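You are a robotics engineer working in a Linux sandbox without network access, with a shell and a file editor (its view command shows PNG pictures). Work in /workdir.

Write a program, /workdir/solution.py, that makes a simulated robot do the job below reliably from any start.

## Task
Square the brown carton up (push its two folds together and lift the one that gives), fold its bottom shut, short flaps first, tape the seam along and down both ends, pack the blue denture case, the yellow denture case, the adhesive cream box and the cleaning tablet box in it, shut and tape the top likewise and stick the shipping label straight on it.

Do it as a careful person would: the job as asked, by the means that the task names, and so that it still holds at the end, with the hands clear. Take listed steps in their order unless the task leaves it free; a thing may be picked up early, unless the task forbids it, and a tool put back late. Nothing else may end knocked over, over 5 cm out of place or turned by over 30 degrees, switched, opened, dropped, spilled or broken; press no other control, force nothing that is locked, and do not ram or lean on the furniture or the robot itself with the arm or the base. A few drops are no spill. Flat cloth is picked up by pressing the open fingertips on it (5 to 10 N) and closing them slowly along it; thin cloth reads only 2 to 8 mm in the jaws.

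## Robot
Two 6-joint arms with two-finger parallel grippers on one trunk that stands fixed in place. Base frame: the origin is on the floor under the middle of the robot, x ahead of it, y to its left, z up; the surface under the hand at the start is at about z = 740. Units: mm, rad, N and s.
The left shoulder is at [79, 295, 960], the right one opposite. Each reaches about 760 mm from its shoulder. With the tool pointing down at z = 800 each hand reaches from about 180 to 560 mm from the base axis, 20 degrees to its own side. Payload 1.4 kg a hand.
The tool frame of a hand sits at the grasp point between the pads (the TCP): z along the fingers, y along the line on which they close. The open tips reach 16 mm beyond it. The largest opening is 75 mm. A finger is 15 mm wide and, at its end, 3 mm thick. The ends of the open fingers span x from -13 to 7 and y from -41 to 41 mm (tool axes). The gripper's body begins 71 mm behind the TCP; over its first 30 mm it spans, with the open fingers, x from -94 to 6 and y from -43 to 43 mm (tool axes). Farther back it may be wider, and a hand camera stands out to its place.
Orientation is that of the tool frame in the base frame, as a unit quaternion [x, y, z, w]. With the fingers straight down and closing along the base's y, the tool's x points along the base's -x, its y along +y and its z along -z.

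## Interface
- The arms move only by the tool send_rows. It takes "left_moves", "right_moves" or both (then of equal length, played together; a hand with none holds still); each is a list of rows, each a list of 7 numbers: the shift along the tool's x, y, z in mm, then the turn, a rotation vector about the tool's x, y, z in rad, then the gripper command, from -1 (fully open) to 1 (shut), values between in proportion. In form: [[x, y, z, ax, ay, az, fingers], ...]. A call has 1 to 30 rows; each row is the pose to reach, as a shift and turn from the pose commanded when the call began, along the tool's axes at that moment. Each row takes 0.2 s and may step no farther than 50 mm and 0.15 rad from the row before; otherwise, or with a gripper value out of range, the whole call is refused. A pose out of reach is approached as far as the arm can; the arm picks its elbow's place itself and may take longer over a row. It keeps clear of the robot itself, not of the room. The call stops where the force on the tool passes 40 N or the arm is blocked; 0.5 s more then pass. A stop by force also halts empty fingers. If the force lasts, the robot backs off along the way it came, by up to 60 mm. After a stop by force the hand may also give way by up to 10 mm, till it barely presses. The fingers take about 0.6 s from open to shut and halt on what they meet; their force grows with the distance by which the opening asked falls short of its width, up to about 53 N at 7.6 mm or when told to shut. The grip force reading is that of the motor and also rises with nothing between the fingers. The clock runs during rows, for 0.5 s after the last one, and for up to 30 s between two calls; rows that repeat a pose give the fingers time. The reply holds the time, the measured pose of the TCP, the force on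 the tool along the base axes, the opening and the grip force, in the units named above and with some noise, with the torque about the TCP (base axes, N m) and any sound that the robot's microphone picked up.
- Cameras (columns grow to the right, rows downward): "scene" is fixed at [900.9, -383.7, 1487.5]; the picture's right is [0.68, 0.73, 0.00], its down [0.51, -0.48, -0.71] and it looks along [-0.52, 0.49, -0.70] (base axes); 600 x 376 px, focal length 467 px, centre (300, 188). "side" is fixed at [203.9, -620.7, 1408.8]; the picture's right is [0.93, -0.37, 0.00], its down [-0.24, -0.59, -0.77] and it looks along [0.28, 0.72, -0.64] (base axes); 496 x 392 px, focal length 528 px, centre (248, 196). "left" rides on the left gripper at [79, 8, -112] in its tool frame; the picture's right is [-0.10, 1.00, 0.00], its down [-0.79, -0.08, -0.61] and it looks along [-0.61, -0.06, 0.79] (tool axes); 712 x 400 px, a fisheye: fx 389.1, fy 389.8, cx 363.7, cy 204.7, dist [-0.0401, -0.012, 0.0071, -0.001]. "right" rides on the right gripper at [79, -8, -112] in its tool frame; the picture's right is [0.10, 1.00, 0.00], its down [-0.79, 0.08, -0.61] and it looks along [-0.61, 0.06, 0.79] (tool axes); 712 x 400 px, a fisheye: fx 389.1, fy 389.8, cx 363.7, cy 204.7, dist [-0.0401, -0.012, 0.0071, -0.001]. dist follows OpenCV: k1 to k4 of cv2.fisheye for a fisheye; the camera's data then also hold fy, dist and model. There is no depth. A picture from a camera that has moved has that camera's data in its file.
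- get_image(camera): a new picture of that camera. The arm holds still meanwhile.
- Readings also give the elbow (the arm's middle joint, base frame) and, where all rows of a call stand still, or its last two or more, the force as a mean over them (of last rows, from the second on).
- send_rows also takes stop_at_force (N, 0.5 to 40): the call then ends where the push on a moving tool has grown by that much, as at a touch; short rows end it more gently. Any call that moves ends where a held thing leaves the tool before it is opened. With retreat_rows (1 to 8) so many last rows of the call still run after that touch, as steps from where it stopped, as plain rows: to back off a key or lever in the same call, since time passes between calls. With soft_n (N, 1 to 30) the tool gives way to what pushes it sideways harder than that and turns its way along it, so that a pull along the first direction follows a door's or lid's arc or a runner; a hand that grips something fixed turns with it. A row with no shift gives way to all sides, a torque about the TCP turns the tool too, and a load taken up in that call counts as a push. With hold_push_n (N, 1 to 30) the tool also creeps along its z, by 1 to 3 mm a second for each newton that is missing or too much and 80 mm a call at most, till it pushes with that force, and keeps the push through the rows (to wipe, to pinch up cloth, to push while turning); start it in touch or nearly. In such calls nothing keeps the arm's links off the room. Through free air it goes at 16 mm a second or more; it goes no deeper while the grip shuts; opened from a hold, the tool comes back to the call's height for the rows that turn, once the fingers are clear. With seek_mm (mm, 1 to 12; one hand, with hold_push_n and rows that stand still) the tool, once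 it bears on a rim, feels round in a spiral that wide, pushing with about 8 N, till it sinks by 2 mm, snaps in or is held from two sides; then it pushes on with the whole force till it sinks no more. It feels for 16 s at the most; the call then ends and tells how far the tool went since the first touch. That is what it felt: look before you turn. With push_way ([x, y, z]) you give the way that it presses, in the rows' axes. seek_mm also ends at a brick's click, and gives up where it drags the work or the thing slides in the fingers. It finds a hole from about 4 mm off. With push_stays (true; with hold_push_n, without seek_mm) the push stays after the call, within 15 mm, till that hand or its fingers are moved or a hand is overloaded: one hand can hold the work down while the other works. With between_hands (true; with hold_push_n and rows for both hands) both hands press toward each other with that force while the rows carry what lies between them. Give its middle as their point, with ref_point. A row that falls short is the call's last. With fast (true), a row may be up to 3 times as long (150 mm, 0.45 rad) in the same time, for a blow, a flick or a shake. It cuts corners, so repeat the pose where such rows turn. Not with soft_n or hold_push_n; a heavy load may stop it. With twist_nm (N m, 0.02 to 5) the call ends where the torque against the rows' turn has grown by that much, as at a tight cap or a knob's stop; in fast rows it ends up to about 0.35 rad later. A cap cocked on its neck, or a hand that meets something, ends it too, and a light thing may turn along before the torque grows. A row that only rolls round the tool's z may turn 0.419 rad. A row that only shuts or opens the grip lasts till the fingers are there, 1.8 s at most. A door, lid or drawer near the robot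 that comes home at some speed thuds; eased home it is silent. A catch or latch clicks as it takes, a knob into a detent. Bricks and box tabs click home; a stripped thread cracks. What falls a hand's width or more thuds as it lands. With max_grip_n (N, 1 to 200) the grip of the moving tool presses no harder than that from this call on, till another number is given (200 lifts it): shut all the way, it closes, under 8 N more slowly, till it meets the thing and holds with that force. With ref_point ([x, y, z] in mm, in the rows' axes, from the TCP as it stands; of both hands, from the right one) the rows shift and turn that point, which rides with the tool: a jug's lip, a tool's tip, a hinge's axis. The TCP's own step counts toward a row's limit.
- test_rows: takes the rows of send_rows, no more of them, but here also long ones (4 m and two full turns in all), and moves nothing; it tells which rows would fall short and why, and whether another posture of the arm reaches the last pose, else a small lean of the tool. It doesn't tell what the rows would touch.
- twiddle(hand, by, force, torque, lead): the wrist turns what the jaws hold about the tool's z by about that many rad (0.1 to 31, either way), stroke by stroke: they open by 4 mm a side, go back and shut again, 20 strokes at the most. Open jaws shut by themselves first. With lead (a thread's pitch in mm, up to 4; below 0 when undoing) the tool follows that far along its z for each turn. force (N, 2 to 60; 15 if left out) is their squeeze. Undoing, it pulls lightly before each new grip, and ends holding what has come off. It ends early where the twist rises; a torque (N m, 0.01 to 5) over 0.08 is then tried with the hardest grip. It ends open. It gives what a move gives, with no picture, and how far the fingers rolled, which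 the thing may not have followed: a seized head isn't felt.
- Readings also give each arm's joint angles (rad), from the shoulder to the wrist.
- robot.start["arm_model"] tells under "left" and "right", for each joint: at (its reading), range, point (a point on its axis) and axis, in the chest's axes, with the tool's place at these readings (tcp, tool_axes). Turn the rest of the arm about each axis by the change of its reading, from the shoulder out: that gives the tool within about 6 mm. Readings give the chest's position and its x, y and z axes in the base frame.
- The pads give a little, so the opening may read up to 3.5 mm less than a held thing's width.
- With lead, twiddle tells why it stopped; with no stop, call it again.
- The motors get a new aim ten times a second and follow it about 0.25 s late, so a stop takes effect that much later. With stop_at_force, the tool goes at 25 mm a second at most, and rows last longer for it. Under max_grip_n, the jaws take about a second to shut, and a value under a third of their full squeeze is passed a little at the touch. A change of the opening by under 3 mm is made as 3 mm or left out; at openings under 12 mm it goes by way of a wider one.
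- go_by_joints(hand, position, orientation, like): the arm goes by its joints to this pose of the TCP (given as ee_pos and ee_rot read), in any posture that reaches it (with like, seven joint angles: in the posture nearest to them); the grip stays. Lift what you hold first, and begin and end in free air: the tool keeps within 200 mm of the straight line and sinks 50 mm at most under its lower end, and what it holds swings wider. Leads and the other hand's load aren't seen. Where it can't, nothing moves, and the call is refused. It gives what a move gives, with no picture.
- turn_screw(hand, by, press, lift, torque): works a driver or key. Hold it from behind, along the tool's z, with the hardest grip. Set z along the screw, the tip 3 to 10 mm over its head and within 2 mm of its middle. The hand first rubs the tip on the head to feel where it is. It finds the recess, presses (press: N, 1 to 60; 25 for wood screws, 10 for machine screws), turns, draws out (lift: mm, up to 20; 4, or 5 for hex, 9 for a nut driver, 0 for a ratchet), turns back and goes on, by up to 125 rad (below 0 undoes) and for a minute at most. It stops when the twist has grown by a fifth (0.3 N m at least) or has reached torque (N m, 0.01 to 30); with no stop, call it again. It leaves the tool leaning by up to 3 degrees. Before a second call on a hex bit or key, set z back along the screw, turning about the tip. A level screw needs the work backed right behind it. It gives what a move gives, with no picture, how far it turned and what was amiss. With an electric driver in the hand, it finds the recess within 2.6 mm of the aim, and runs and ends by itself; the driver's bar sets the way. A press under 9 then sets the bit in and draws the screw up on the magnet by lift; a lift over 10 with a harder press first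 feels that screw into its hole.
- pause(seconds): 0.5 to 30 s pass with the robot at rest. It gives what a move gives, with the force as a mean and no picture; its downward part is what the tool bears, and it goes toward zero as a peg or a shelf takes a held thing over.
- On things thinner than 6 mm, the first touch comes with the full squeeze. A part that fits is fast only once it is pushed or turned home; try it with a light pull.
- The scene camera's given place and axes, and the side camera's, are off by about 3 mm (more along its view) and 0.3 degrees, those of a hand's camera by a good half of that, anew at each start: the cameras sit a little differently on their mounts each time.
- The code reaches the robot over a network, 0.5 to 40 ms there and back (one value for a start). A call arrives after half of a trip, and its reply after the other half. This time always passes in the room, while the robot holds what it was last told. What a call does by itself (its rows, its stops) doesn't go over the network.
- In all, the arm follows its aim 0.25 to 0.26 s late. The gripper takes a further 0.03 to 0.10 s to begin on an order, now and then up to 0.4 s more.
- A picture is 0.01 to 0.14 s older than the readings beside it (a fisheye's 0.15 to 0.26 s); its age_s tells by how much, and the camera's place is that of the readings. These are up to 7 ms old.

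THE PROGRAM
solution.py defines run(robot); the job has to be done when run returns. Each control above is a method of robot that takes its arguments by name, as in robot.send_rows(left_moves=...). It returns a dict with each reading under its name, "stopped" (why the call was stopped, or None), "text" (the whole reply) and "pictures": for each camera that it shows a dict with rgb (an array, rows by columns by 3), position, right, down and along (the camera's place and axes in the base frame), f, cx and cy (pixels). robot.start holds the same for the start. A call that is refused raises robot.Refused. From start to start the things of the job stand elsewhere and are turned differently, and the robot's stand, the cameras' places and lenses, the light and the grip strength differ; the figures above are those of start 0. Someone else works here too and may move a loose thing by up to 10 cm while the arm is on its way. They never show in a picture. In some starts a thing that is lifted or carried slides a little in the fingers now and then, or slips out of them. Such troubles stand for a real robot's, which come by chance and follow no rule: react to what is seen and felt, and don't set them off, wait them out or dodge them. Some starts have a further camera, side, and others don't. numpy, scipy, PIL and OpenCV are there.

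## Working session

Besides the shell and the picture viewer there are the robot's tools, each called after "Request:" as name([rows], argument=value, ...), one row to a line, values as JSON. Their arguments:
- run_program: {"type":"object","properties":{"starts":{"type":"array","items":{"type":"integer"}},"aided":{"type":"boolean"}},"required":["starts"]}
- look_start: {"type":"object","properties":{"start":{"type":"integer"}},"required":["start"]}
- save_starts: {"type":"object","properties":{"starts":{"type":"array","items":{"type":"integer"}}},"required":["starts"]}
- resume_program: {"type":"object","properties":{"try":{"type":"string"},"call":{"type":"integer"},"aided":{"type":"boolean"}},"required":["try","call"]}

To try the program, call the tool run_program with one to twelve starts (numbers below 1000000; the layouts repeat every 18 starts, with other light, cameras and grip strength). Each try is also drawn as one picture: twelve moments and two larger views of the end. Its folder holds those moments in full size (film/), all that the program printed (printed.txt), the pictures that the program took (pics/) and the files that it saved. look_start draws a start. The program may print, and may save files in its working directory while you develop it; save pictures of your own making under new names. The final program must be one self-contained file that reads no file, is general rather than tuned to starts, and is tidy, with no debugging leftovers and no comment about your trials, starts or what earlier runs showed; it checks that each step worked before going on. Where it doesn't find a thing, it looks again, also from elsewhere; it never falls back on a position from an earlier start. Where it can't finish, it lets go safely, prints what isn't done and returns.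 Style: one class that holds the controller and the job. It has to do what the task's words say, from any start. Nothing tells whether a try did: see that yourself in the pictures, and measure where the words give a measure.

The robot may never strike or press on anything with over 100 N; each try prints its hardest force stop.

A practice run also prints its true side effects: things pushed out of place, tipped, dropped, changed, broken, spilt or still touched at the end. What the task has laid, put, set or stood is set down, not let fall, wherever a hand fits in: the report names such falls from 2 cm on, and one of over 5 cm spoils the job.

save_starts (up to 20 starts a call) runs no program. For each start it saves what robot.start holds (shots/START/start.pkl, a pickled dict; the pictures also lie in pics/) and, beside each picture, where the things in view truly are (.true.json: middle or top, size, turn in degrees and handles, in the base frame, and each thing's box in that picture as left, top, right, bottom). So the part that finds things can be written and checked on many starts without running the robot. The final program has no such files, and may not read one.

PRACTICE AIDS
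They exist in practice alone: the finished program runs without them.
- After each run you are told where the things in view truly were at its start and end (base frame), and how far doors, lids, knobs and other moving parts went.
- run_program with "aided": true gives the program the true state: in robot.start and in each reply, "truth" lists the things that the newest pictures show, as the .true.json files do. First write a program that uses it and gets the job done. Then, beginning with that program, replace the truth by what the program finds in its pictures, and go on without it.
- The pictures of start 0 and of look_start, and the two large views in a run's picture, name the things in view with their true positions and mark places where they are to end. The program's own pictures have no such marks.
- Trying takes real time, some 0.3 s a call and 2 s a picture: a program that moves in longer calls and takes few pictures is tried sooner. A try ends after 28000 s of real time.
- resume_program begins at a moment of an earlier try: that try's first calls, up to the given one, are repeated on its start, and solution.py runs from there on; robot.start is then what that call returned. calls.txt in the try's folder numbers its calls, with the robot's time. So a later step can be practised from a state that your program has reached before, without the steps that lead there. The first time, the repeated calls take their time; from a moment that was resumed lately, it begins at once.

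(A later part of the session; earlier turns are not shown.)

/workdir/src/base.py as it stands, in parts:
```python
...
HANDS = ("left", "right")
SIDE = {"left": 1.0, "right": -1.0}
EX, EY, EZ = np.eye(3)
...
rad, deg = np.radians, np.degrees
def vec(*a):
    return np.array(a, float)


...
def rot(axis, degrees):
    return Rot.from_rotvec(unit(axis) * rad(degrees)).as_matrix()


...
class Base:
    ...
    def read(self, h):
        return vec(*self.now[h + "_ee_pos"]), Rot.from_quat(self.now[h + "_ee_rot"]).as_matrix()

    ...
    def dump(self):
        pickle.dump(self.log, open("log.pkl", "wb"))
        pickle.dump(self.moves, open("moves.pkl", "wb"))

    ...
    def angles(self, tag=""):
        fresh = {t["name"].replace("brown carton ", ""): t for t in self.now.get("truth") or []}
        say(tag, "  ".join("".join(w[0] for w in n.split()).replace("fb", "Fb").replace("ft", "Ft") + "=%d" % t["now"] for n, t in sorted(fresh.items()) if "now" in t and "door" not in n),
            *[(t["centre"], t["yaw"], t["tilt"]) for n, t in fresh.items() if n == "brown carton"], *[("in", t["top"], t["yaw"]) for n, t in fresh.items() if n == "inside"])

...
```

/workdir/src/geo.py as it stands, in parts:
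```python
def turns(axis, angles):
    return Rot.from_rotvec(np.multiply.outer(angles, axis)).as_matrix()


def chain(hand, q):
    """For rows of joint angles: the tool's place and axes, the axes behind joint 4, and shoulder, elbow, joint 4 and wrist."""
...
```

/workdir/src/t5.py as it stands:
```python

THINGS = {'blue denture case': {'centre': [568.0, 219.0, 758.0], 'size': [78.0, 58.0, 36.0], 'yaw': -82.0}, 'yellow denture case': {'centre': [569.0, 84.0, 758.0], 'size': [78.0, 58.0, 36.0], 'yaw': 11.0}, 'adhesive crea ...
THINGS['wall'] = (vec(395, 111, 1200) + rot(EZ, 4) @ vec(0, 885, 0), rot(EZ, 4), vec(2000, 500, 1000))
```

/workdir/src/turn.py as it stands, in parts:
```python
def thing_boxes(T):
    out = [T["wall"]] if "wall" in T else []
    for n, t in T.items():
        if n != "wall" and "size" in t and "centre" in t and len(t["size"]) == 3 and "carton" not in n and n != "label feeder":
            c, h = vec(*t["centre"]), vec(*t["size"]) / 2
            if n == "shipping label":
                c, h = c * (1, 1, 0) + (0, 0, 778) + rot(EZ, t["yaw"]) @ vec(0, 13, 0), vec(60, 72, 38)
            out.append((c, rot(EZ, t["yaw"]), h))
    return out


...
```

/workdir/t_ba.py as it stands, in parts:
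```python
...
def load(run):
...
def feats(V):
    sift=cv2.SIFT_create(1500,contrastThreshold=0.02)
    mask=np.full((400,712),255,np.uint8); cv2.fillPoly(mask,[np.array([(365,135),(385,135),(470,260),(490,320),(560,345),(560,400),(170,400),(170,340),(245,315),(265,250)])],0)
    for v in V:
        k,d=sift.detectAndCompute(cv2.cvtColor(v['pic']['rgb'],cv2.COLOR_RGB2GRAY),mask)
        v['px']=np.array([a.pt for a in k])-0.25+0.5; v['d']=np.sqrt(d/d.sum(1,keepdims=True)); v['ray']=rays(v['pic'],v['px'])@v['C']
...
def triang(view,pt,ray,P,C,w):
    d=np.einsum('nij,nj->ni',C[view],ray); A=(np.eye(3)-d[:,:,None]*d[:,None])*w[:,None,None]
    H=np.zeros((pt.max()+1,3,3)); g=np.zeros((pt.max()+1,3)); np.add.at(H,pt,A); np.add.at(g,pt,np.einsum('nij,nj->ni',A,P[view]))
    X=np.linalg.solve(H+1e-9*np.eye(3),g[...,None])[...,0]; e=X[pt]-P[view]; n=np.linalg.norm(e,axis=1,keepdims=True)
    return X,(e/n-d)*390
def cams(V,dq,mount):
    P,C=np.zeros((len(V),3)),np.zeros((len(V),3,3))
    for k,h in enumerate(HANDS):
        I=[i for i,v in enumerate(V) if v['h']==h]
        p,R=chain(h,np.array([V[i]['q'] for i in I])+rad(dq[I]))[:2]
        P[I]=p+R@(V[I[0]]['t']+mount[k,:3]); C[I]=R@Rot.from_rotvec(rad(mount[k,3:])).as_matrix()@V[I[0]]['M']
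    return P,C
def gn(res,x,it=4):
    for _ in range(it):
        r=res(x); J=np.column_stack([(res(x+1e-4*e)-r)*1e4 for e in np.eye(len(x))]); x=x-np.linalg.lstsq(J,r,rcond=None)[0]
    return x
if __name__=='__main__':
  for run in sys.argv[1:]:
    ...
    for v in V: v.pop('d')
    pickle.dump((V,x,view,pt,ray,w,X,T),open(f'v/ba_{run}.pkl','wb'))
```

```bash
cd /workdir && cat > t_ba2.py <<'E'
from t_ba import *
def grav(h,q):
    p,R,A,pts=chain(h,q); s=SIDE[h]; B=turns(EZ,-s*q[:,0]); r=B[:,:,0]
    cs=[(pts[0]+pts[1])/2,(pts[1]+pts[2])/2,(pts[2]+pts[3])/2,pts[3]+R[:,:,2]*70+R[:,:,0]*8]; ms=[1.2,1.0,0.4,0.9]
    t=[sum(m*((c-pts[j])*r).sum(1) for c,m in zip(cs[j:],ms[j:]))*9.81e-3 for j in range(3)]
    arm=np.cross(cs[3]-pts[3],-EZ)*0.9*9.81e-3
    return np.column_stack([0*t[0]]+t+[-s*(arm*A[:,:,0]).sum(1),-s*(arm*R[:,:,2]).sum(1)])
def clean(view,pt,ray,w):
    ok=w>0.2; cnt=np.bincount(pt,ok); ok&=cnt[pt]>=2
    return view[ok],np.unique(pt[ok],return_inverse=True)[1],ray[ok]
if __name__=='__main__':
  for run in sys.argv[1:]:
    V,x,view,pt,ray,w,X,T=pickle.load(open(f'v/ba_{run}.pkl','rb')); n=len(V); hi=np.array([HANDS.index(v['h']) for v in V])
    view,pt,ray=clean(view,pt,ray,w); w=np.ones(len(pt))
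    def R_(y):
        th=np.arccos(ray[:,2]); k=y[-4:].reshape(2,2)[hi[view]]; t2=th*(1+k[:,0]/100+k[:,1]/100*th**2)
        return np.column_stack([ray[:,:2]*(np.sin(t2)/np.sin(th))[:,None],np.cos(t2)])
    x=np.r_[x,0,0,0,0]
    model=lambda x:cams(V,x[:12].reshape(2,6)[hi]+x[24:-4].reshape(n,6),x[12:24].reshape(2,6))
    sig=np.r_[[5]*12,[2,2,2,.2,.2,.2]*2,[0.5]*(6*n),1,1,1,1]
    for s in(1,.7,.5):
        for _ in range(3): X,r=triang(view,pt,R_(x),*model(x),w); w=1/(1+(r*r).sum(1)/s**2)**2
        x=gn(lambda y:np.r_[(triang(view,pt,R_(y),*model(y),w)[1]*np.sqrt(w)[:,None]).ravel(),y/sig],x,1)
    print(run,'med',np.median(np.linalg.norm(r,axis=1)).round(2),'dq',x[:12].round(1),'mount',x[12:24].round(1),'lens',x[-4:])
    D=x[:12].reshape(2,6)[hi]+x[24:-4].reshape(n,6)
    import matplotlib; matplotlib.use('Agg'); import matplotlib.pyplot as plt
    f,ax=plt.subplots(4,6,figsize=(17,9))
    for k,h in enumerate(HANDS):
        q=np.array([v['q'] for v in V])[hi==k]; g=grav(h,q); dq=np.diff(q,axis=0,prepend=q[:1]); e=np.array([v['cmd']-v['q'] for v in V])[hi==k]
        for j in range(6):
            ax[2*k,j].scatter(g[:,j] if j else deg(e[:,j]),D[hi==k,j],c=np.sign(dq[:,j]),cmap='bwr'); ax[2*k+1,j].scatter(deg(q[:,j]),D[hi==k,j],c=np.sign(dq[:,j]),cmap='bwr')
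    plt.tight_layout(); plt.savefig(f'v/ba_{run}.png',dpi=80)
    pickle.dump((V,x,view,pt,ray,w,X,T),open(f'v/bb_{run}.pkl','wb'))
E
python3 -c "import matplotlib; print(matplotlib.__version__)"; timeout 550 python3 t_ba2.py 034_start0 034_start5
```

```text
034_start0 med 0.3 dq [ 0.8  0.   0.1  2.1  2.3 -2.  -0.6  0.5 -0.2  2.8 -1.5  1.1] mount [ 0.9  1.7 -2.8 -0.1 -0.1 -0.  -0.7 -1.1  0.4  0.4 -0.2  0. ] lens [-0.2   0.06 -0.27  0.04]Traceback (most recent call last):
  File "<string>", line 1, in <module>
    import matplotlib; print(matplotlib.__version__)
    ^^^^^^^^^^^^^^^^^
ModuleNotFoundError: No module named 'matplotlib'
Traceback (most recent call last):
  File "/workdir/t_ba2.py", line 26, in <module>
    import matplotlib; matplotlib.use('Agg'); import matplotlib.pyplot as plt
    ^^^^^^^^^^^^^^^^^
ModuleNotFoundError: No module named 'matplotlib'
```

```bash
cd /workdir && cat > plot.py <<'E'
import cv2, numpy as np
def grid(panels, cols, path, w=280, h=200, yr=None):
    rows=-(-len(panels)//cols); im=np.full((rows*h,cols*w,3),255,np.uint8)
    for i,(x,y,c,name) in enumerate(panels):
        ox,oy=i%cols*w,i//cols*h; x,y=np.asarray(x,float),np.asarray(y,float)
        x0,x1=x.min(),x.max()+1e-9; y0,y1=(y.mean()-yr,y.mean()+yr) if yr else (y.min(),y.max()+1e-9)
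        cv2.rectangle(im,(ox,oy),(ox+w-1,oy+h-1),(0,0,0))
        if x0<0<x1: X=int(ox+10+(0-x0)/(x1-x0)*(w-20)); cv2.line(im,(X,oy),(X,oy+h),(200,200,200))
        for a,b,k in zip(x,y,c): cv2.circle(im,(int(ox+10+(a-x0)/(x1-x0)*(w-20)),int(oy+h-10-(b-y0)/(y1-y0)*(h-20))),3,(0,0,255) if k>0 else (255,0,0),-1)
        cv2.putText(im,'%s x%.1f..%.1f y%.1f..%.1f'%(name,x0,x1,y0,y1),(ox+3,oy+12),0,.38,(0,0,0))
    cv2.imwrite(path,im)
E
python3 - <<'E'
s=open('/workdir/t_ba2.py').read()
a=s.index("    import matplotlib"); b=s.index("    pickle.dump((V")
s=s[:a]+"""    import plot; PP=[]
    for k,h in enumerate(HANDS):
        q=np.array([v['q'] for v in V])[hi==k]; g=grav(h,q); dq=np.diff(q,axis=0,prepend=q[:1]); e=np.array([v['cmd']-v['q'] for v in V])[hi==k]
        PP+=[(g[:,j] if j else deg(e[:,j]),D[hi==k,j],e[:,j],h[0]+str(j+1)+' g') for j in range(6)]+[(deg(q[:,j]),D[hi==k,j],e[:,j],h[0]+str(j+1)+' q') for j in range(6)]
    plot.grid(PP,6,f'v/ba_{run}.png',yr=1)
"""+s[b:]
open('/workdir/t_ba2.py','w').write(s)
E
timeout 550 python3 t_ba2.py 034_start0 034_start5
```

```text
034_start0 med 0.3 dq [ 0.8  0.   0.1  2.1  2.3 -2.  -0.6  0.5 -0.2  2.8 -1.5  1.1] mount [ 0.9  1.7 -2.8 -0.1 -0.1 -0.  -0.7 -1.1  0.4  0.4 -0.2  0. ] lens [-0.2   0.06 -0.27  0.04]
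034_start5 med 0.29 dq [-0.8  3.1  0.1  2.6 -1.7  0.5 -0.5  2.6  0.1  2.4 -1.8  0.8] mount [-4.7 -1.1  5.1 -0.2 -0.2 -0.1 -3.9 -0.7  2.8  0.2 -0.2 -0.1] lens [-1.07  0.16 -0.96  0.18]
```

View /workdir/v/ba_034_start5.png

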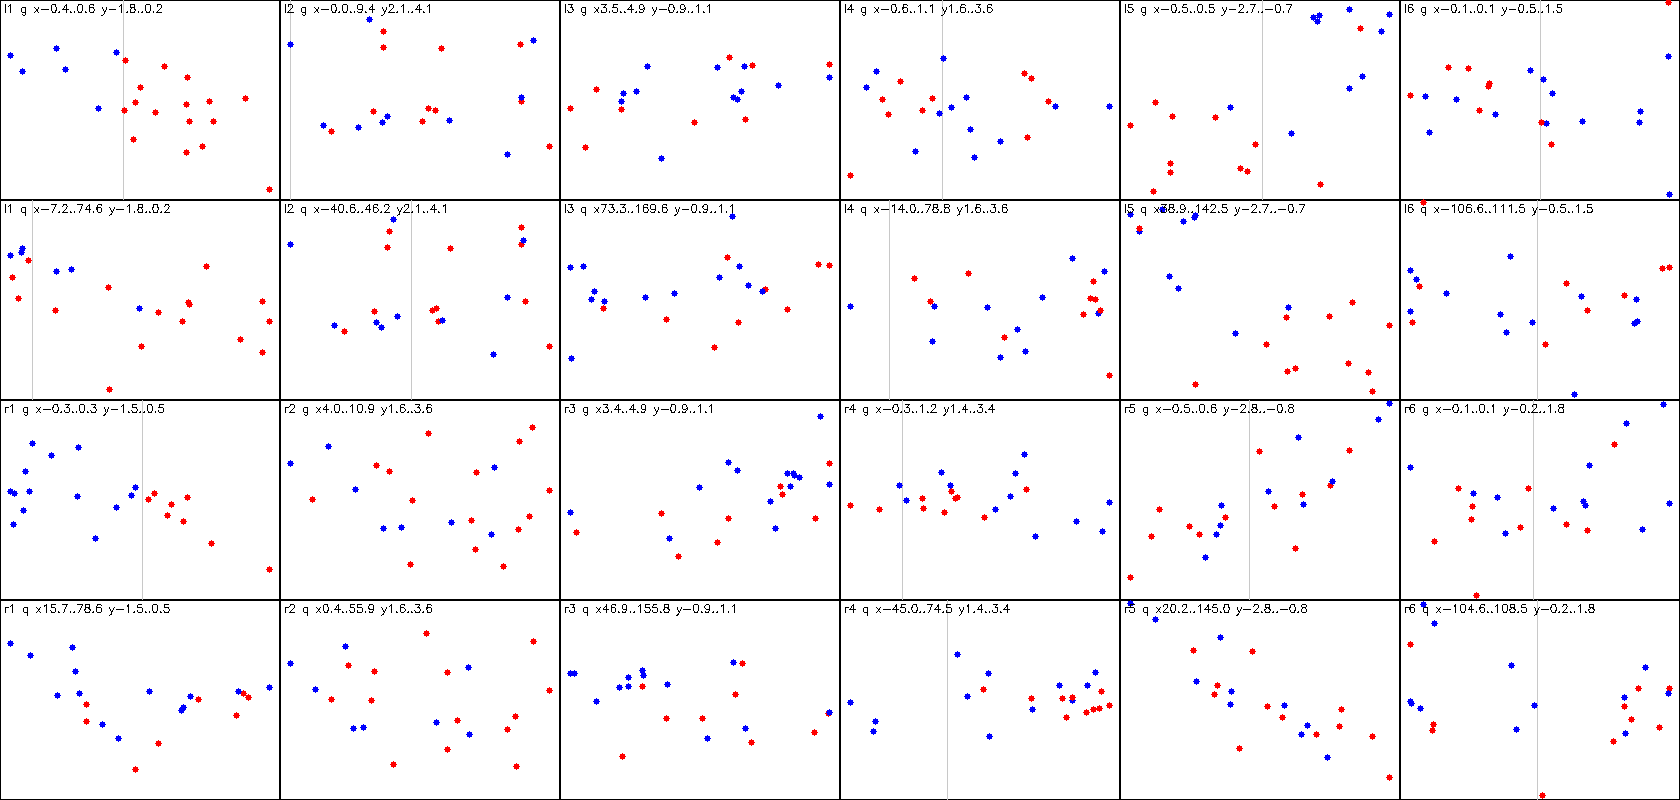

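```bash
cd /workdir && cat > t_ba3.py <<'E'
from t_ba2 import *
def chain2(hand,q,geo):
    s=SIDE[hand]; B=Rot.from_rotvec(rad(np.r_[geo[3:5],0])).as_matrix()@turns(EZ,-s*q[:,0]); p=vec(60,300*s,960)+geo[:3]+B@vec(20,0,0)
    for angle,link in zip(np.cumsum(q[:,1:4],1).T,(vec(0,0,264+geo[5]),vec(-60,geo[9],245+geo[6]),vec(0,0,74+geo[7]))):
        A=B@turns(EY,angle); p=p+A@link
    R=A@turns(EX,-s*(q[:,4]-np.pi/2))@turns(EZ,-s*q[:,5])
    return p+R@vec(44,0,166.3+geo[8]),R
if __name__=='__main__':
  for run in sys.argv[1:]:
    V,x,view,pt,ray,w,X,T=pickle.load(open(f'v/bb_{run}.pkl','rb')); n=len(V); hi=np.array([HANDS.index(v['h']) for v in V])
    view,pt,ray=clean(view,pt,ray,w)
    Q=np.array([v['q'] for v in V]); E=np.array([v['cmd']-v['q'] for v in V]); G=np.zeros((n,6))
    for k,h in enumerate(HANDS): G[hi==k]=grav(h,Q[hi==k])
    dQ=np.diff(Q,axis=0,prepend=Q[:1])
    terms={'g':(G,[0,.1,.1,1,1,1]),'sg':(np.tanh(G/0.05),[0,0,0,.5,.5,.5]),'e':(np.sign(E),[.3]*6),'dq':(np.sign(dQ),[.3]*6),'q':(Q-Q.mean(0),[.5]*6),'sin':(np.sin(Q),[.5]*6),'cos':(np.cos(Q),[.5]*6)}
    for use in ([],['g'],['sg'],['g','sg'],['g','sg','e'],['g','sg','dq'],['g','sg','q'],['g','sg','geo'],['g','sg','sin','cos']):
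        def model(x):
            P,C=np.zeros((n,3)),np.zeros((n,3,3))
            for k,h in enumerate(HANDS):
                y=x.reshape(2,-1)[k]; I=hi==k; dq=y[:6]+0*Q[I]; o=12; geo=np.zeros(10)
                for u in use:
                    if u=='geo': geo=y[o:o+10]; o+=10
                    else: dq=dq+terms[u][0][I]*y[o:o+6]*terms[u][1]; o+=6
                p,R=chain2(h,Q[I]+rad(dq),geo); v=V[np.argmax(I)]
                P[I]=p+R@(v['t']+y[6:9]); C[I]=R@Rot.from_rotvec(rad(y[9:12])).as_matrix()@v['M']
            return P,C
        sig=np.tile(np.concatenate([[5]*6,[2,2,2,.2,.2,.2]]+[[3,3,3,.3,.3,2,2,2,2,2] if u=='geo' else [1]*6 for u in use]),2); x=np.zeros(len(sig)); w=np.ones(len(pt))
        for s in(20,6,3,2,1.5):
            for _ in range(2): X,r=triang(view,pt,ray,*model(x),w); w=1/(1+(r*r).sum(1)/s**2)
            x=gn(lambda y:np.r_[(triang(view,pt,ray,*model(y),w)[1]*np.sqrt(w)[:,None]).ravel()/5,y/sig],x,1)
        y=x.reshape(2,-1)
        print(run,use,'med',np.median(np.linalg.norm(r,axis=1)).round(2),'dq',y[:,:6].round(1).tolist(),'mnt',y[:,6:9].round(1).tolist())
        if len(use)>1: print('     ',[(y[k,12:]*np.concatenate([[1]*10 if u=='geo' else terms[u][1] for u in use])).round(2).tolist()[-(10 if 'geo' in use else 12 if use[-1] in('sg','cos') else 6):] for k in(0,1)])
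E
timeout 570 python3 t_ba3.py 034_start0 034_start5
```

```text
034_start0 [] med 0.7 dq [[0.8, -0.1, 1.0, 1.2, 2.3, -1.9], [-0.6, 0.6, 0.0, 2.7, -1.7, 1.0]] mnt [[1.9, 0.8, -4.0], [-0.4, -1.7, -1.4]]
034_start0 ['g'] med 0.6 dq [[0.6, -1.0, 1.3, 1.2, 2.3, -1.9], [-0.3, 0.5, -0.4, 2.6, -1.6, 0.9]] mnt [[2.1, 1.0, -3.9], [-0.8, -1.9, -0.1]]
034_start0 ['sg'] med 0.63 dq [[0.7, 0.1, 0.9, 1.2, 2.3, -2.0], [-0.6, 0.7, 0.1, 2.4, -1.7, 1.1]] mnt [[2.1, 1.0, -4.0], [-0.2, -1.7, -1.1]]
034_start0 ['g', 'sg'] med 0.55 dq [[0.6, -0.9, 1.3, 1.2, 2.3, -1.9], [-0.4, 0.5, -0.2, 2.4, -1.6, 1.0]] mnt [[2.1, 1.0, -3.8], [-0.7, -1.7, -0.2]]
      [[-0.0, 0.07, -0.0, 0.48, 0.44, -0.03, -0.0, 0.0, -0.0, 0.05, 0.03, -0.13], [-0.0, 0.01, 0.04, 0.24, 0.54, -0.04, -0.0, -0.0, -0.0, 0.19, 0.07, -0.06]]
034_start0 ['g', 'sg', 'e'] med 0.39 dq [[0.8, -0.1, 0.1, 1.8, 2.1, -1.9], [-0.6, 0.7, -0.2, 2.4, -1.6, 1.0]] mnt [[1.3, 1.5, -2.6], [-0.5, -1.5, -0.2]]
      [[-0.16, -0.05, -0.03, -0.02, -0.03, -0.03], [-0.07, -0.06, -0.02, -0.01, 0.05, -0.02]]
034_start0 ['g', 'sg', 'dq'] med 0.37 dq [[0.8, -0.1, -0.0, 1.9, 2.2, -1.9], [-0.6, 0.9, -0.5, 2.5, -1.6, 1.0]] mnt [[1.1, 1.6, -2.5], [-0.3, -1.6, -0.6]]
      [[-0.17, -0.1, -0.06, 0.02, -0.04, -0.05], [-0.14, -0.05, -0.02, -0.03, -0.05, -0.03]]
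034_start0 ['g', 'sg', 'q'] med 0.54 dq [[0.7, -0.4, 0.8, 1.3, 2.3, -1.9], [-0.4, 0.8, -0.1, 2.3, -1.6, 1.0]] mnt [[1.5, 1.1, -3.9], [-0.7, -1.8, -0.6]]
      [[-0.22, 0.14, 0.05, 0.19, 0.05, -0.02], [-0.17, 0.04, -0.05, 0.14, 0.06, 0.03]]
034_start0 ['g', 'sg', 'geo'] med 0.52 dq [[0.8, -0.8, 1.3, 1.2, 2.3, -1.8], [-0.5, 0.3, 0.1, 2.4, -1.6, 1.0]] mnt [[2.3, 1.1, -1.9], [-0.4, -1.7, -0.7]]
      [[0.07, -0.35, 1.24, -0.03, 0.07, 0.61, 0.26, -0.64, -1.92, 0.17], [-0.07, 0.35, -1.26, -0.11, -0.06, 0.18, -1.17, 0.6, -0.66, -0.15]]
034_start0 ['g', 'sg', 'sin', 'cos'] med 0.52 dq [[0.5, -0.6, 0.8, 1.4, 2.2, -1.8], [-0.5, 0.8, -0.1, 2.2, -1.6, 1.0]] mnt [[1.3, 1.1, -3.7], [-0.7, -1.8, -0.7]]
      [[-0.04, 0.14, -0.08, 0.17, 0.03, -0.11, 0.33, -0.03, -0.11, -0.05, -0.07, 0.0], [-0.09, 0.04, 0.04, 0.2, 0.03, 0.14, 0.16, -0.02, 0.04, -0.11, -0.16, 0.04]]
034_start5 [] med 0.79 dq [[-1.0, 0.6, 0.7, 2.9, -0.5, 0.7], [0.1, 0.7, -0.3, 2.7, -0.6, 0.9]] mnt [[0.4, -1.0, -0.3], [-2.6, -0.9, 0.8]]
034_start5 ['g'] med 0.69 dq [[-1.1, 0.6, 0.4, 2.9, -0.5, 0.7], [0.3, 1.2, -0.9, 2.5, -0.5, 0.9]] mnt [[0.1, -0.6, 1.2], [-2.9, -1.4, 2.5]]
034_start5 ['sg'] med 0.66 dq [[-0.7, 0.8, 0.4, 3.1, -0.5, 1.0], [0.0, 0.7, -0.2, 2.9, -0.5, 0.8]] mnt [[0.3, -0.6, 1.2], [-1.8, -1.4, 0.9]]
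034_start5 ['g', 'sg'] med 0.58 dq [[-0.9, 0.6, 0.4, 3.1, -0.5, 0.8], [0.2, 0.6, -0.2, 2.4, -0.5, 1.0]] mnt [[0.3, -0.6, 1.2], [-2.3, -1.5, 1.6]]
      [[0.0, 0.04, 0.03, 0.38, 0.81, -0.12, -0.0, 0.0, -0.0, 0.1, 0.09, -0.04], [0.0, 0.03, 0.01, 0.44, 0.06, -0.07, -0.0, -0.0, -0.0, 0.04, 0.39, 0.04]]
034_start5 ['g', 'sg', 'e'] med 0.42 dq [[-0.7, 0.9, 0.2, 3.2, -0.6, 0.8], [0.2, 0.4, -0.1, 2.7, -0.5, 0.9]] mnt [[-0.7, 0.1, 0.4], [-2.6, -1.2, 0.9]]
      [[-0.13, -0.05, -0.05, -0.08, 0.05, -0.03], [-0.03, -0.01, -0.01, -0.06, 0.16, -0.03]]
034_start5 ['g', 'sg', 'dq'] med 0.34 dq [[-0.8, 0.6, -0.1, 3.6, -0.5, 0.8], [0.1, 0.5, -0.7, 2.8, -0.5, 0.9]] mnt [[-0.5, 0.2, 0.1], [-1.6, -1.3, -0.4]]
      [[-0.13, -0.03, -0.01, -0.08, 0.05, -0.03], [-0.14, -0.02, 0.01, -0.04, -0.01, -0.02]]
034_start5 ['g', 'sg', 'q'] med 0.57 dq [[-0.9, 0.4, 1.0, 2.8, -0.5, 0.8], [0.3, 0.5, 0.2, 2.2, -0.5, 1.0]] mnt [[0.3, -0.6, 1.4], [-2.3, -1.4, 1.9]]
      [[0.18, 0.09, 0.04, 0.15, -0.42, 0.0], [0.14, -0.08, -0.17, -0.19, -0.07, -0.0]]
034_start5 ['g', 'sg', 'geo'] med 0.55 dq [[-0.9, 0.5, 0.3, 3.2, -0.4, 0.8], [0.3, 1.1, -0.2, 2.0, -0.6, 1.1]] mnt [[0.1, -0.6, 0.9], [-2.3, -1.1, 0.9]]
      [[0.04, 0.54, -1.11, 0.02, 0.17, 0.18, 0.58, 0.16, 0.9, -0.4], [-0.04, -0.54, 1.11, 0.1, -0.17, -1.4, 0.55, -0.2, 0.87, -1.11]]
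034_start5 ['g', 'sg', 'sin', 'cos'] med 0.52 dq [[-0.8, 0.3, 1.1, 2.7, -0.2, 0.9], [0.6, 0.6, 0.1, 2.3, -0.5, 0.9]] mnt [[-0.1, -0.4, 1.3], [-2.5, -1.1, 1.8]]
      [[0.03, 0.11, -0.19, 0.25, -0.4, -0.11, -0.2, 0.14, 0.11, 0.12, 0.5, -0.1], [-0.15, -0.1, -0.07, -0.16, -0.01, 0.12, -0.27, 0.04, 0.17, 0.16, 0.13, 0.19]]
```

```bash
cd /workdir
cat > t_ba4.py <<'E'
from t_ba3 import *
def sag(q):
    """Give of the wrist under the hand's weight, for rows of joint angles."""
    phi, b = q[:, 1:4].sum(1), q[:, 4] - np.pi / 2
    out = np.zeros_like(q)
    out[:, 3], out[:, 4] = np.sin(phi) * (0.95 + 0.62 * np.cos(b)), 0.62 * np.sin(b) * np.cos(phi)
    return rad(0.6) * out
def pairs(V):
    out=[]
    for i in range(len(V)):
        for j in range(i):
            S=V[i]['d']@V[j]['d'].T; m=S.argmax(1); n=np.arange(len(m)); s=np.partition(S,-2,1)[:,-2:]
            ok=(S.argmax(0)[m]==n)&(1-s[:,1]<0.64*(1-s[:,0]))
            out.append(np.column_stack([np.full((ok.sum(),2),(i,j)),V[i]['ray'][n[ok]],V[j]['ray'][m[ok]]]))
    M=np.vstack(out); return M[:,0].astype(int),M[:,1].astype(int),M[:,2:5],M[:,5:]
def calib(V,verbose=False):
    i,j,a,b=pairs(V); hi=np.array([HANDS.index(v['h']) for v in V]); Q=np.array([v['q'] for v in V]); S=deg(sag(Q))
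    def geo(x):
        P,C=cams(V,x[:12].reshape(2,6)[hi]+S,x[12:24].reshape(2,6))
        ra,rb,base=np.einsum('nij,nj->ni',C[i],a),np.einsum('nij,nj->ni',C[j],b),P[j]-P[i]
        N=np.cross(ra,rb); nn=(N*N).sum(1)+1e-9; ta,tb=(np.cross(base,rb)*N).sum(1)/nn,(np.cross(base,ra)*N).sum(1)/nn
        return (N*base).sum(1)/np.sqrt(nn)/np.hypot(ta,tb)*390,ta,tb,nn,(P[i]+ra*ta[:,None]+P[j]+rb*tb[:,None])/2
    x0=np.r_[[0,.4,0,2,0,0]*2,np.zeros(12)]; sig=np.r_[[1,.6,.6,1.5,1.5,1.5]*2,[1.7,1.7,1.7,.17,.17,.17]*2]; x=x0.copy()
    cnt=np.bincount(i*100+j)[i*100+j]
    for s in(20,12,8,5,3,2,1.5,1,1):
        r,ta,tb,nn,X=geo(x); w=((ta>80)&(tb>80)&(ta<1200)&(tb<1200)&(nn>0.01))/(1+(r/s)**2)**2/(1+cnt/15)
        x=gn(lambda y:np.r_[geo(y)[0]*np.sqrt(w)/s,(y-x0)/sig],x,1)
    good=(w>0)&(abs(r)<1.5)
    return x,good.sum(),len(r),np.median(abs(r[good])),X[good&(nn>.08)]
if __name__=='__main__':
  rng=np.random.default_rng(0)
  for run in sys.argv[1:]:
    V,T=load(run); feats(V)
    for h in HANDS:
        q=np.array([v['q'] for v in V if v['h']==h]); assert np.abs(grav(h,q)[:,3:5]*rad(.6)-sag(q)[:,3:5]).max()<rad(.12),np.c_[grav(h,q)[:,3:5],deg(sag(q)[:,3:5])/.6]
    ref=None
    for size in(22,8,8,8,8,5,5,5):
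        I=np.r_[rng.permutation(22)[:size],22+rng.permutation(22)[:size]]; t=time.time()
        x,g,n,e,X=calib([V[k] for k in I])
        tcp=np.vstack([chain(h,np.array([v['q'] for v in V if v['h']==h])+rad(x[6*k:6*k+6]))[0] for k,h in enumerate(HANDS)])
        ref=tcp if ref is None else ref
        tops=[]
        for nme in('blue denture case','yellow denture case','cleaning tablet box','adhesive cream box','shipping label'):
            t_=T[nme]; L=(X-t_['centre'])@rot(EZ,t_['yaw']); ok=(abs(L[:,:2])<vec(*t_['size'][:2])/2-5).all(1)&(abs(L[:,2]-t_['size'][2]/2)<12)
            tops.append(np.median(L[ok,2])-t_['size'][2]/2 if ok.sum()>3 else np.nan)
        print(run,size,g,n,'%.2f'%e,x[:12].round(1),'tcp rms',np.sqrt(((tcp-ref)**2).mean(0)).round(1),'tops',np.round(tops,1))
E
timeout 570 python3 t_ba4.py 034_start0 034_start5 034_start9
```

```text
034_start0 22 25267 49986 0.52 [ 0.5  0.7  0.2  1.2  2.2 -2.  -0.8  1.3 -0.3  2.1 -1.6  0.7] tcp rms [0. 0. 0.] tops [-8.  -8.  -5.4 -6.3 -4.7]
034_start0 8 3557 7183 0.43 [ 0.5  0.  -0.   1.8  2.  -1.6 -1.   1.1 -0.7  2.7 -1.6  0.4] tcp rms [1.1 1.  3.8] tops [-5.6 -4.4 -1.4  nan  nan]
034_start0 8 3190 6363 0.41 [ 0.9  0.3  0.2  1.4  2.2 -1.9 -1.   1.2 -0.3  2.4 -1.7  1. ] tcp rms [1.3 1.7 1.5] tops [-4.2 -4.7 -3.6  nan  nan]
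034_start0 8 2524 5322 0.42 [ 0.6  0.4  0.1  1.5  2.2 -1.7 -1.   1.   0.2  1.7 -1.7  0.8] tcp rms [0.8 1.  1.5] tops [-7.8 -7.2 -6.  -8.1 -6.6]
034_start0 8 4003 6856 0.45 [ 0.7  0.3  0.   1.6  2.4 -2.3 -0.8  0.8 -0.1  2.1 -1.7  1.2] tcp rms [0.9 0.6 2.7] tops [-4.9 -4.7 -3.8 -5.6 -3.8]
034_start0 5 1234 2175 0.39 [ 0.7  0.4 -0.1  1.4  2.3 -1.7 -1.   0.8 -0.5  2.7 -1.8  1. ] tcp rms [0.5 0.9 3.3] tops [-7.2 -7.4  nan -6.2  nan]
034_start0 5 1182 2293 0.43 [ 0.9  0.5 -0.2  1.7  2.2 -2.1 -1.   0.9 -0.2  2.1 -1.6  0.7] tcp rms [1.  1.6 2.7] tops [-3.1 -2.6 -2.5  nan  nan]
034_start0 5 1471 2573 0.34 [ 0.5  0.7  0.4  0.8  2.3 -2.  -0.7  0.8  0.2  1.9 -1.7  0.7] tcp rms [1.5 0.5 1.1] tops [-6.9 -8.9 -3.4  nan -4.6]
034_start5 22 25248 54260 0.53 [-1.3  0.8  0.3  3.  -0.4  0.3 -0.   1.3 -0.7  2.2 -0.4  0.7] tcp rms [0. 0. 0.] tops [-7.8 -7.4 -8.5 -4.6 -5.6]
034_start5 8 4063 7351 0.37 [-0.9  0.4  0.3  3.2 -0.3  0.2  0.   0.7 -0.5  2.6 -0.5  1.1] tcp rms [1.5 1.5 2.7] tops [-0.9 -4.1 -7.9 -5.3 -4.3]
034_start5 8 4322 8334 0.48 [-1.1  0.9  0.5  2.8 -0.3  0.3 -0.   1.2 -0.6  2.3 -0.5  0.9] tcp rms [0.5 0.5 0.5] tops [-7.  -7.9 -8.6 -3.7  nan]
034_start5 8 3317 7318 0.47 [-1.5  0.2  0.6  2.9 -0.   0.2  0.1  0.9 -0.4  1.8 -0.2  0.4] tcp rms [0.7 1.5 2.2] tops [-4.6 -6.8 -7.8 -5.5 -5.3]
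034_start5 8 3265 6344 0.42 [-1.3  0.6  0.4  3.2 -0.4  0.8 -0.   1.3 -0.6  2.1 -0.3  0.1] tcp rms [0.6 0.3 1. ] tops [-5.2 -4.  -4.3 -2.2 -2.6]
034_start5 5 1445 2588 0.40 [-0.4  0.3  0.4  3.4 -0.2  1.4 -0.   0.7 -0.3  2.8 -0.5  0.7] tcp rms [2.8 2.9 2.6] tops [-4.7 -2.6 -3.8  0.2  nan]
034_start5 5 1863 3356 0.40 [-1.3  0.5  0.2  3.2 -0.1  0.2 -0.3  0.6 -0.   1.7 -0.7  0.3] tcp rms [0.8 1.3 2.2] tops [-4.2 -6.   nan  nan  nan]
034_start5 5 1086 2281 0.29 [-0.4  0.7  0.5  2.6 -0.   1.2 -0.1  0.7  0.1  2.1 -0.3  0.8] tcp rms [1.6 3.3 0.8] tops [-5.  -5.4 -6.1  nan  nan]
034_start9 22 29663 60731 0.55 [-2.4  1.5  0.4  1.  -0.1 -0.6  1.9  1.4 -0.5 -3.1  0.2 -2.2] tcp rms [0. 0. 0.] tops [ -8.8  -9.8 -10.1  -7.5  -9.2]
034_start9 8 3724 7216 0.45 [-2.5  1.1 -0.1  1.9  0.1 -0.8  1.9  0.6 -1.  -1.6  0.1 -1.8] tcp rms [1.3 0.9 5.8] tops [-8.2 -8.2 -9.5  nan  nan]
034_start9 8 2731 6144 0.57 [-2.   1.6 -0.1  1.5 -0.1 -0.6  1.7  1.1 -0.4 -2.5  0.1 -1.8] tcp rms [1.  2.4 1.3] tops [  nan -10.7  -8.8   nan   nan]
034_start9 8 3539 7603 0.50 [-2.4  0.5  0.5  1.3  0.3 -0.8  1.9  0.5  0.1 -3.2  0.4 -2.3] tcp rms [0.6 1.3 4.8] tops [-7.4 -8.  -9.6  nan  nan]
034_start9 8 3369 6844 0.41 [-2.2  1.2  0.5  1.2 -0.1 -0.4  2.1  1.3 -0.4 -3.   0.3 -2.3] tcp rms [1.5 0.8 0.8] tops [-10.1  -9.8   nan   nan   nan]
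034_start9 5 1279 2593 0.39 [-1.6  1.2  0.2  0.9  0.7 -0.9  1.3  0.6 -0.2 -2.9  0.2 -1.6] tcp rms [2.3 4.1 3.7] tops [  nan  -9.2 -10.1   nan   nan]
034_start9 5 1941 3614 0.39 [-1.5  0.9 -0.6  2.1 -0.1 -0.1  1.3 -0.1 -0.5 -1.   0.2 -2.1] tcp rms [2.4 6.6 8.2] tops [ nan -5.2 -5.6  nan  nan]
034_start9 5 1225 2583 0.40 [-2.2  0.7 -0.   1.9 -0.  -0.2  1.7  0.7 -0.8 -2.1  0.1 -2.4] tcp rms [1.1 1.4 5.8] tops [-7.8 -7.2  nan  nan  nan]
```

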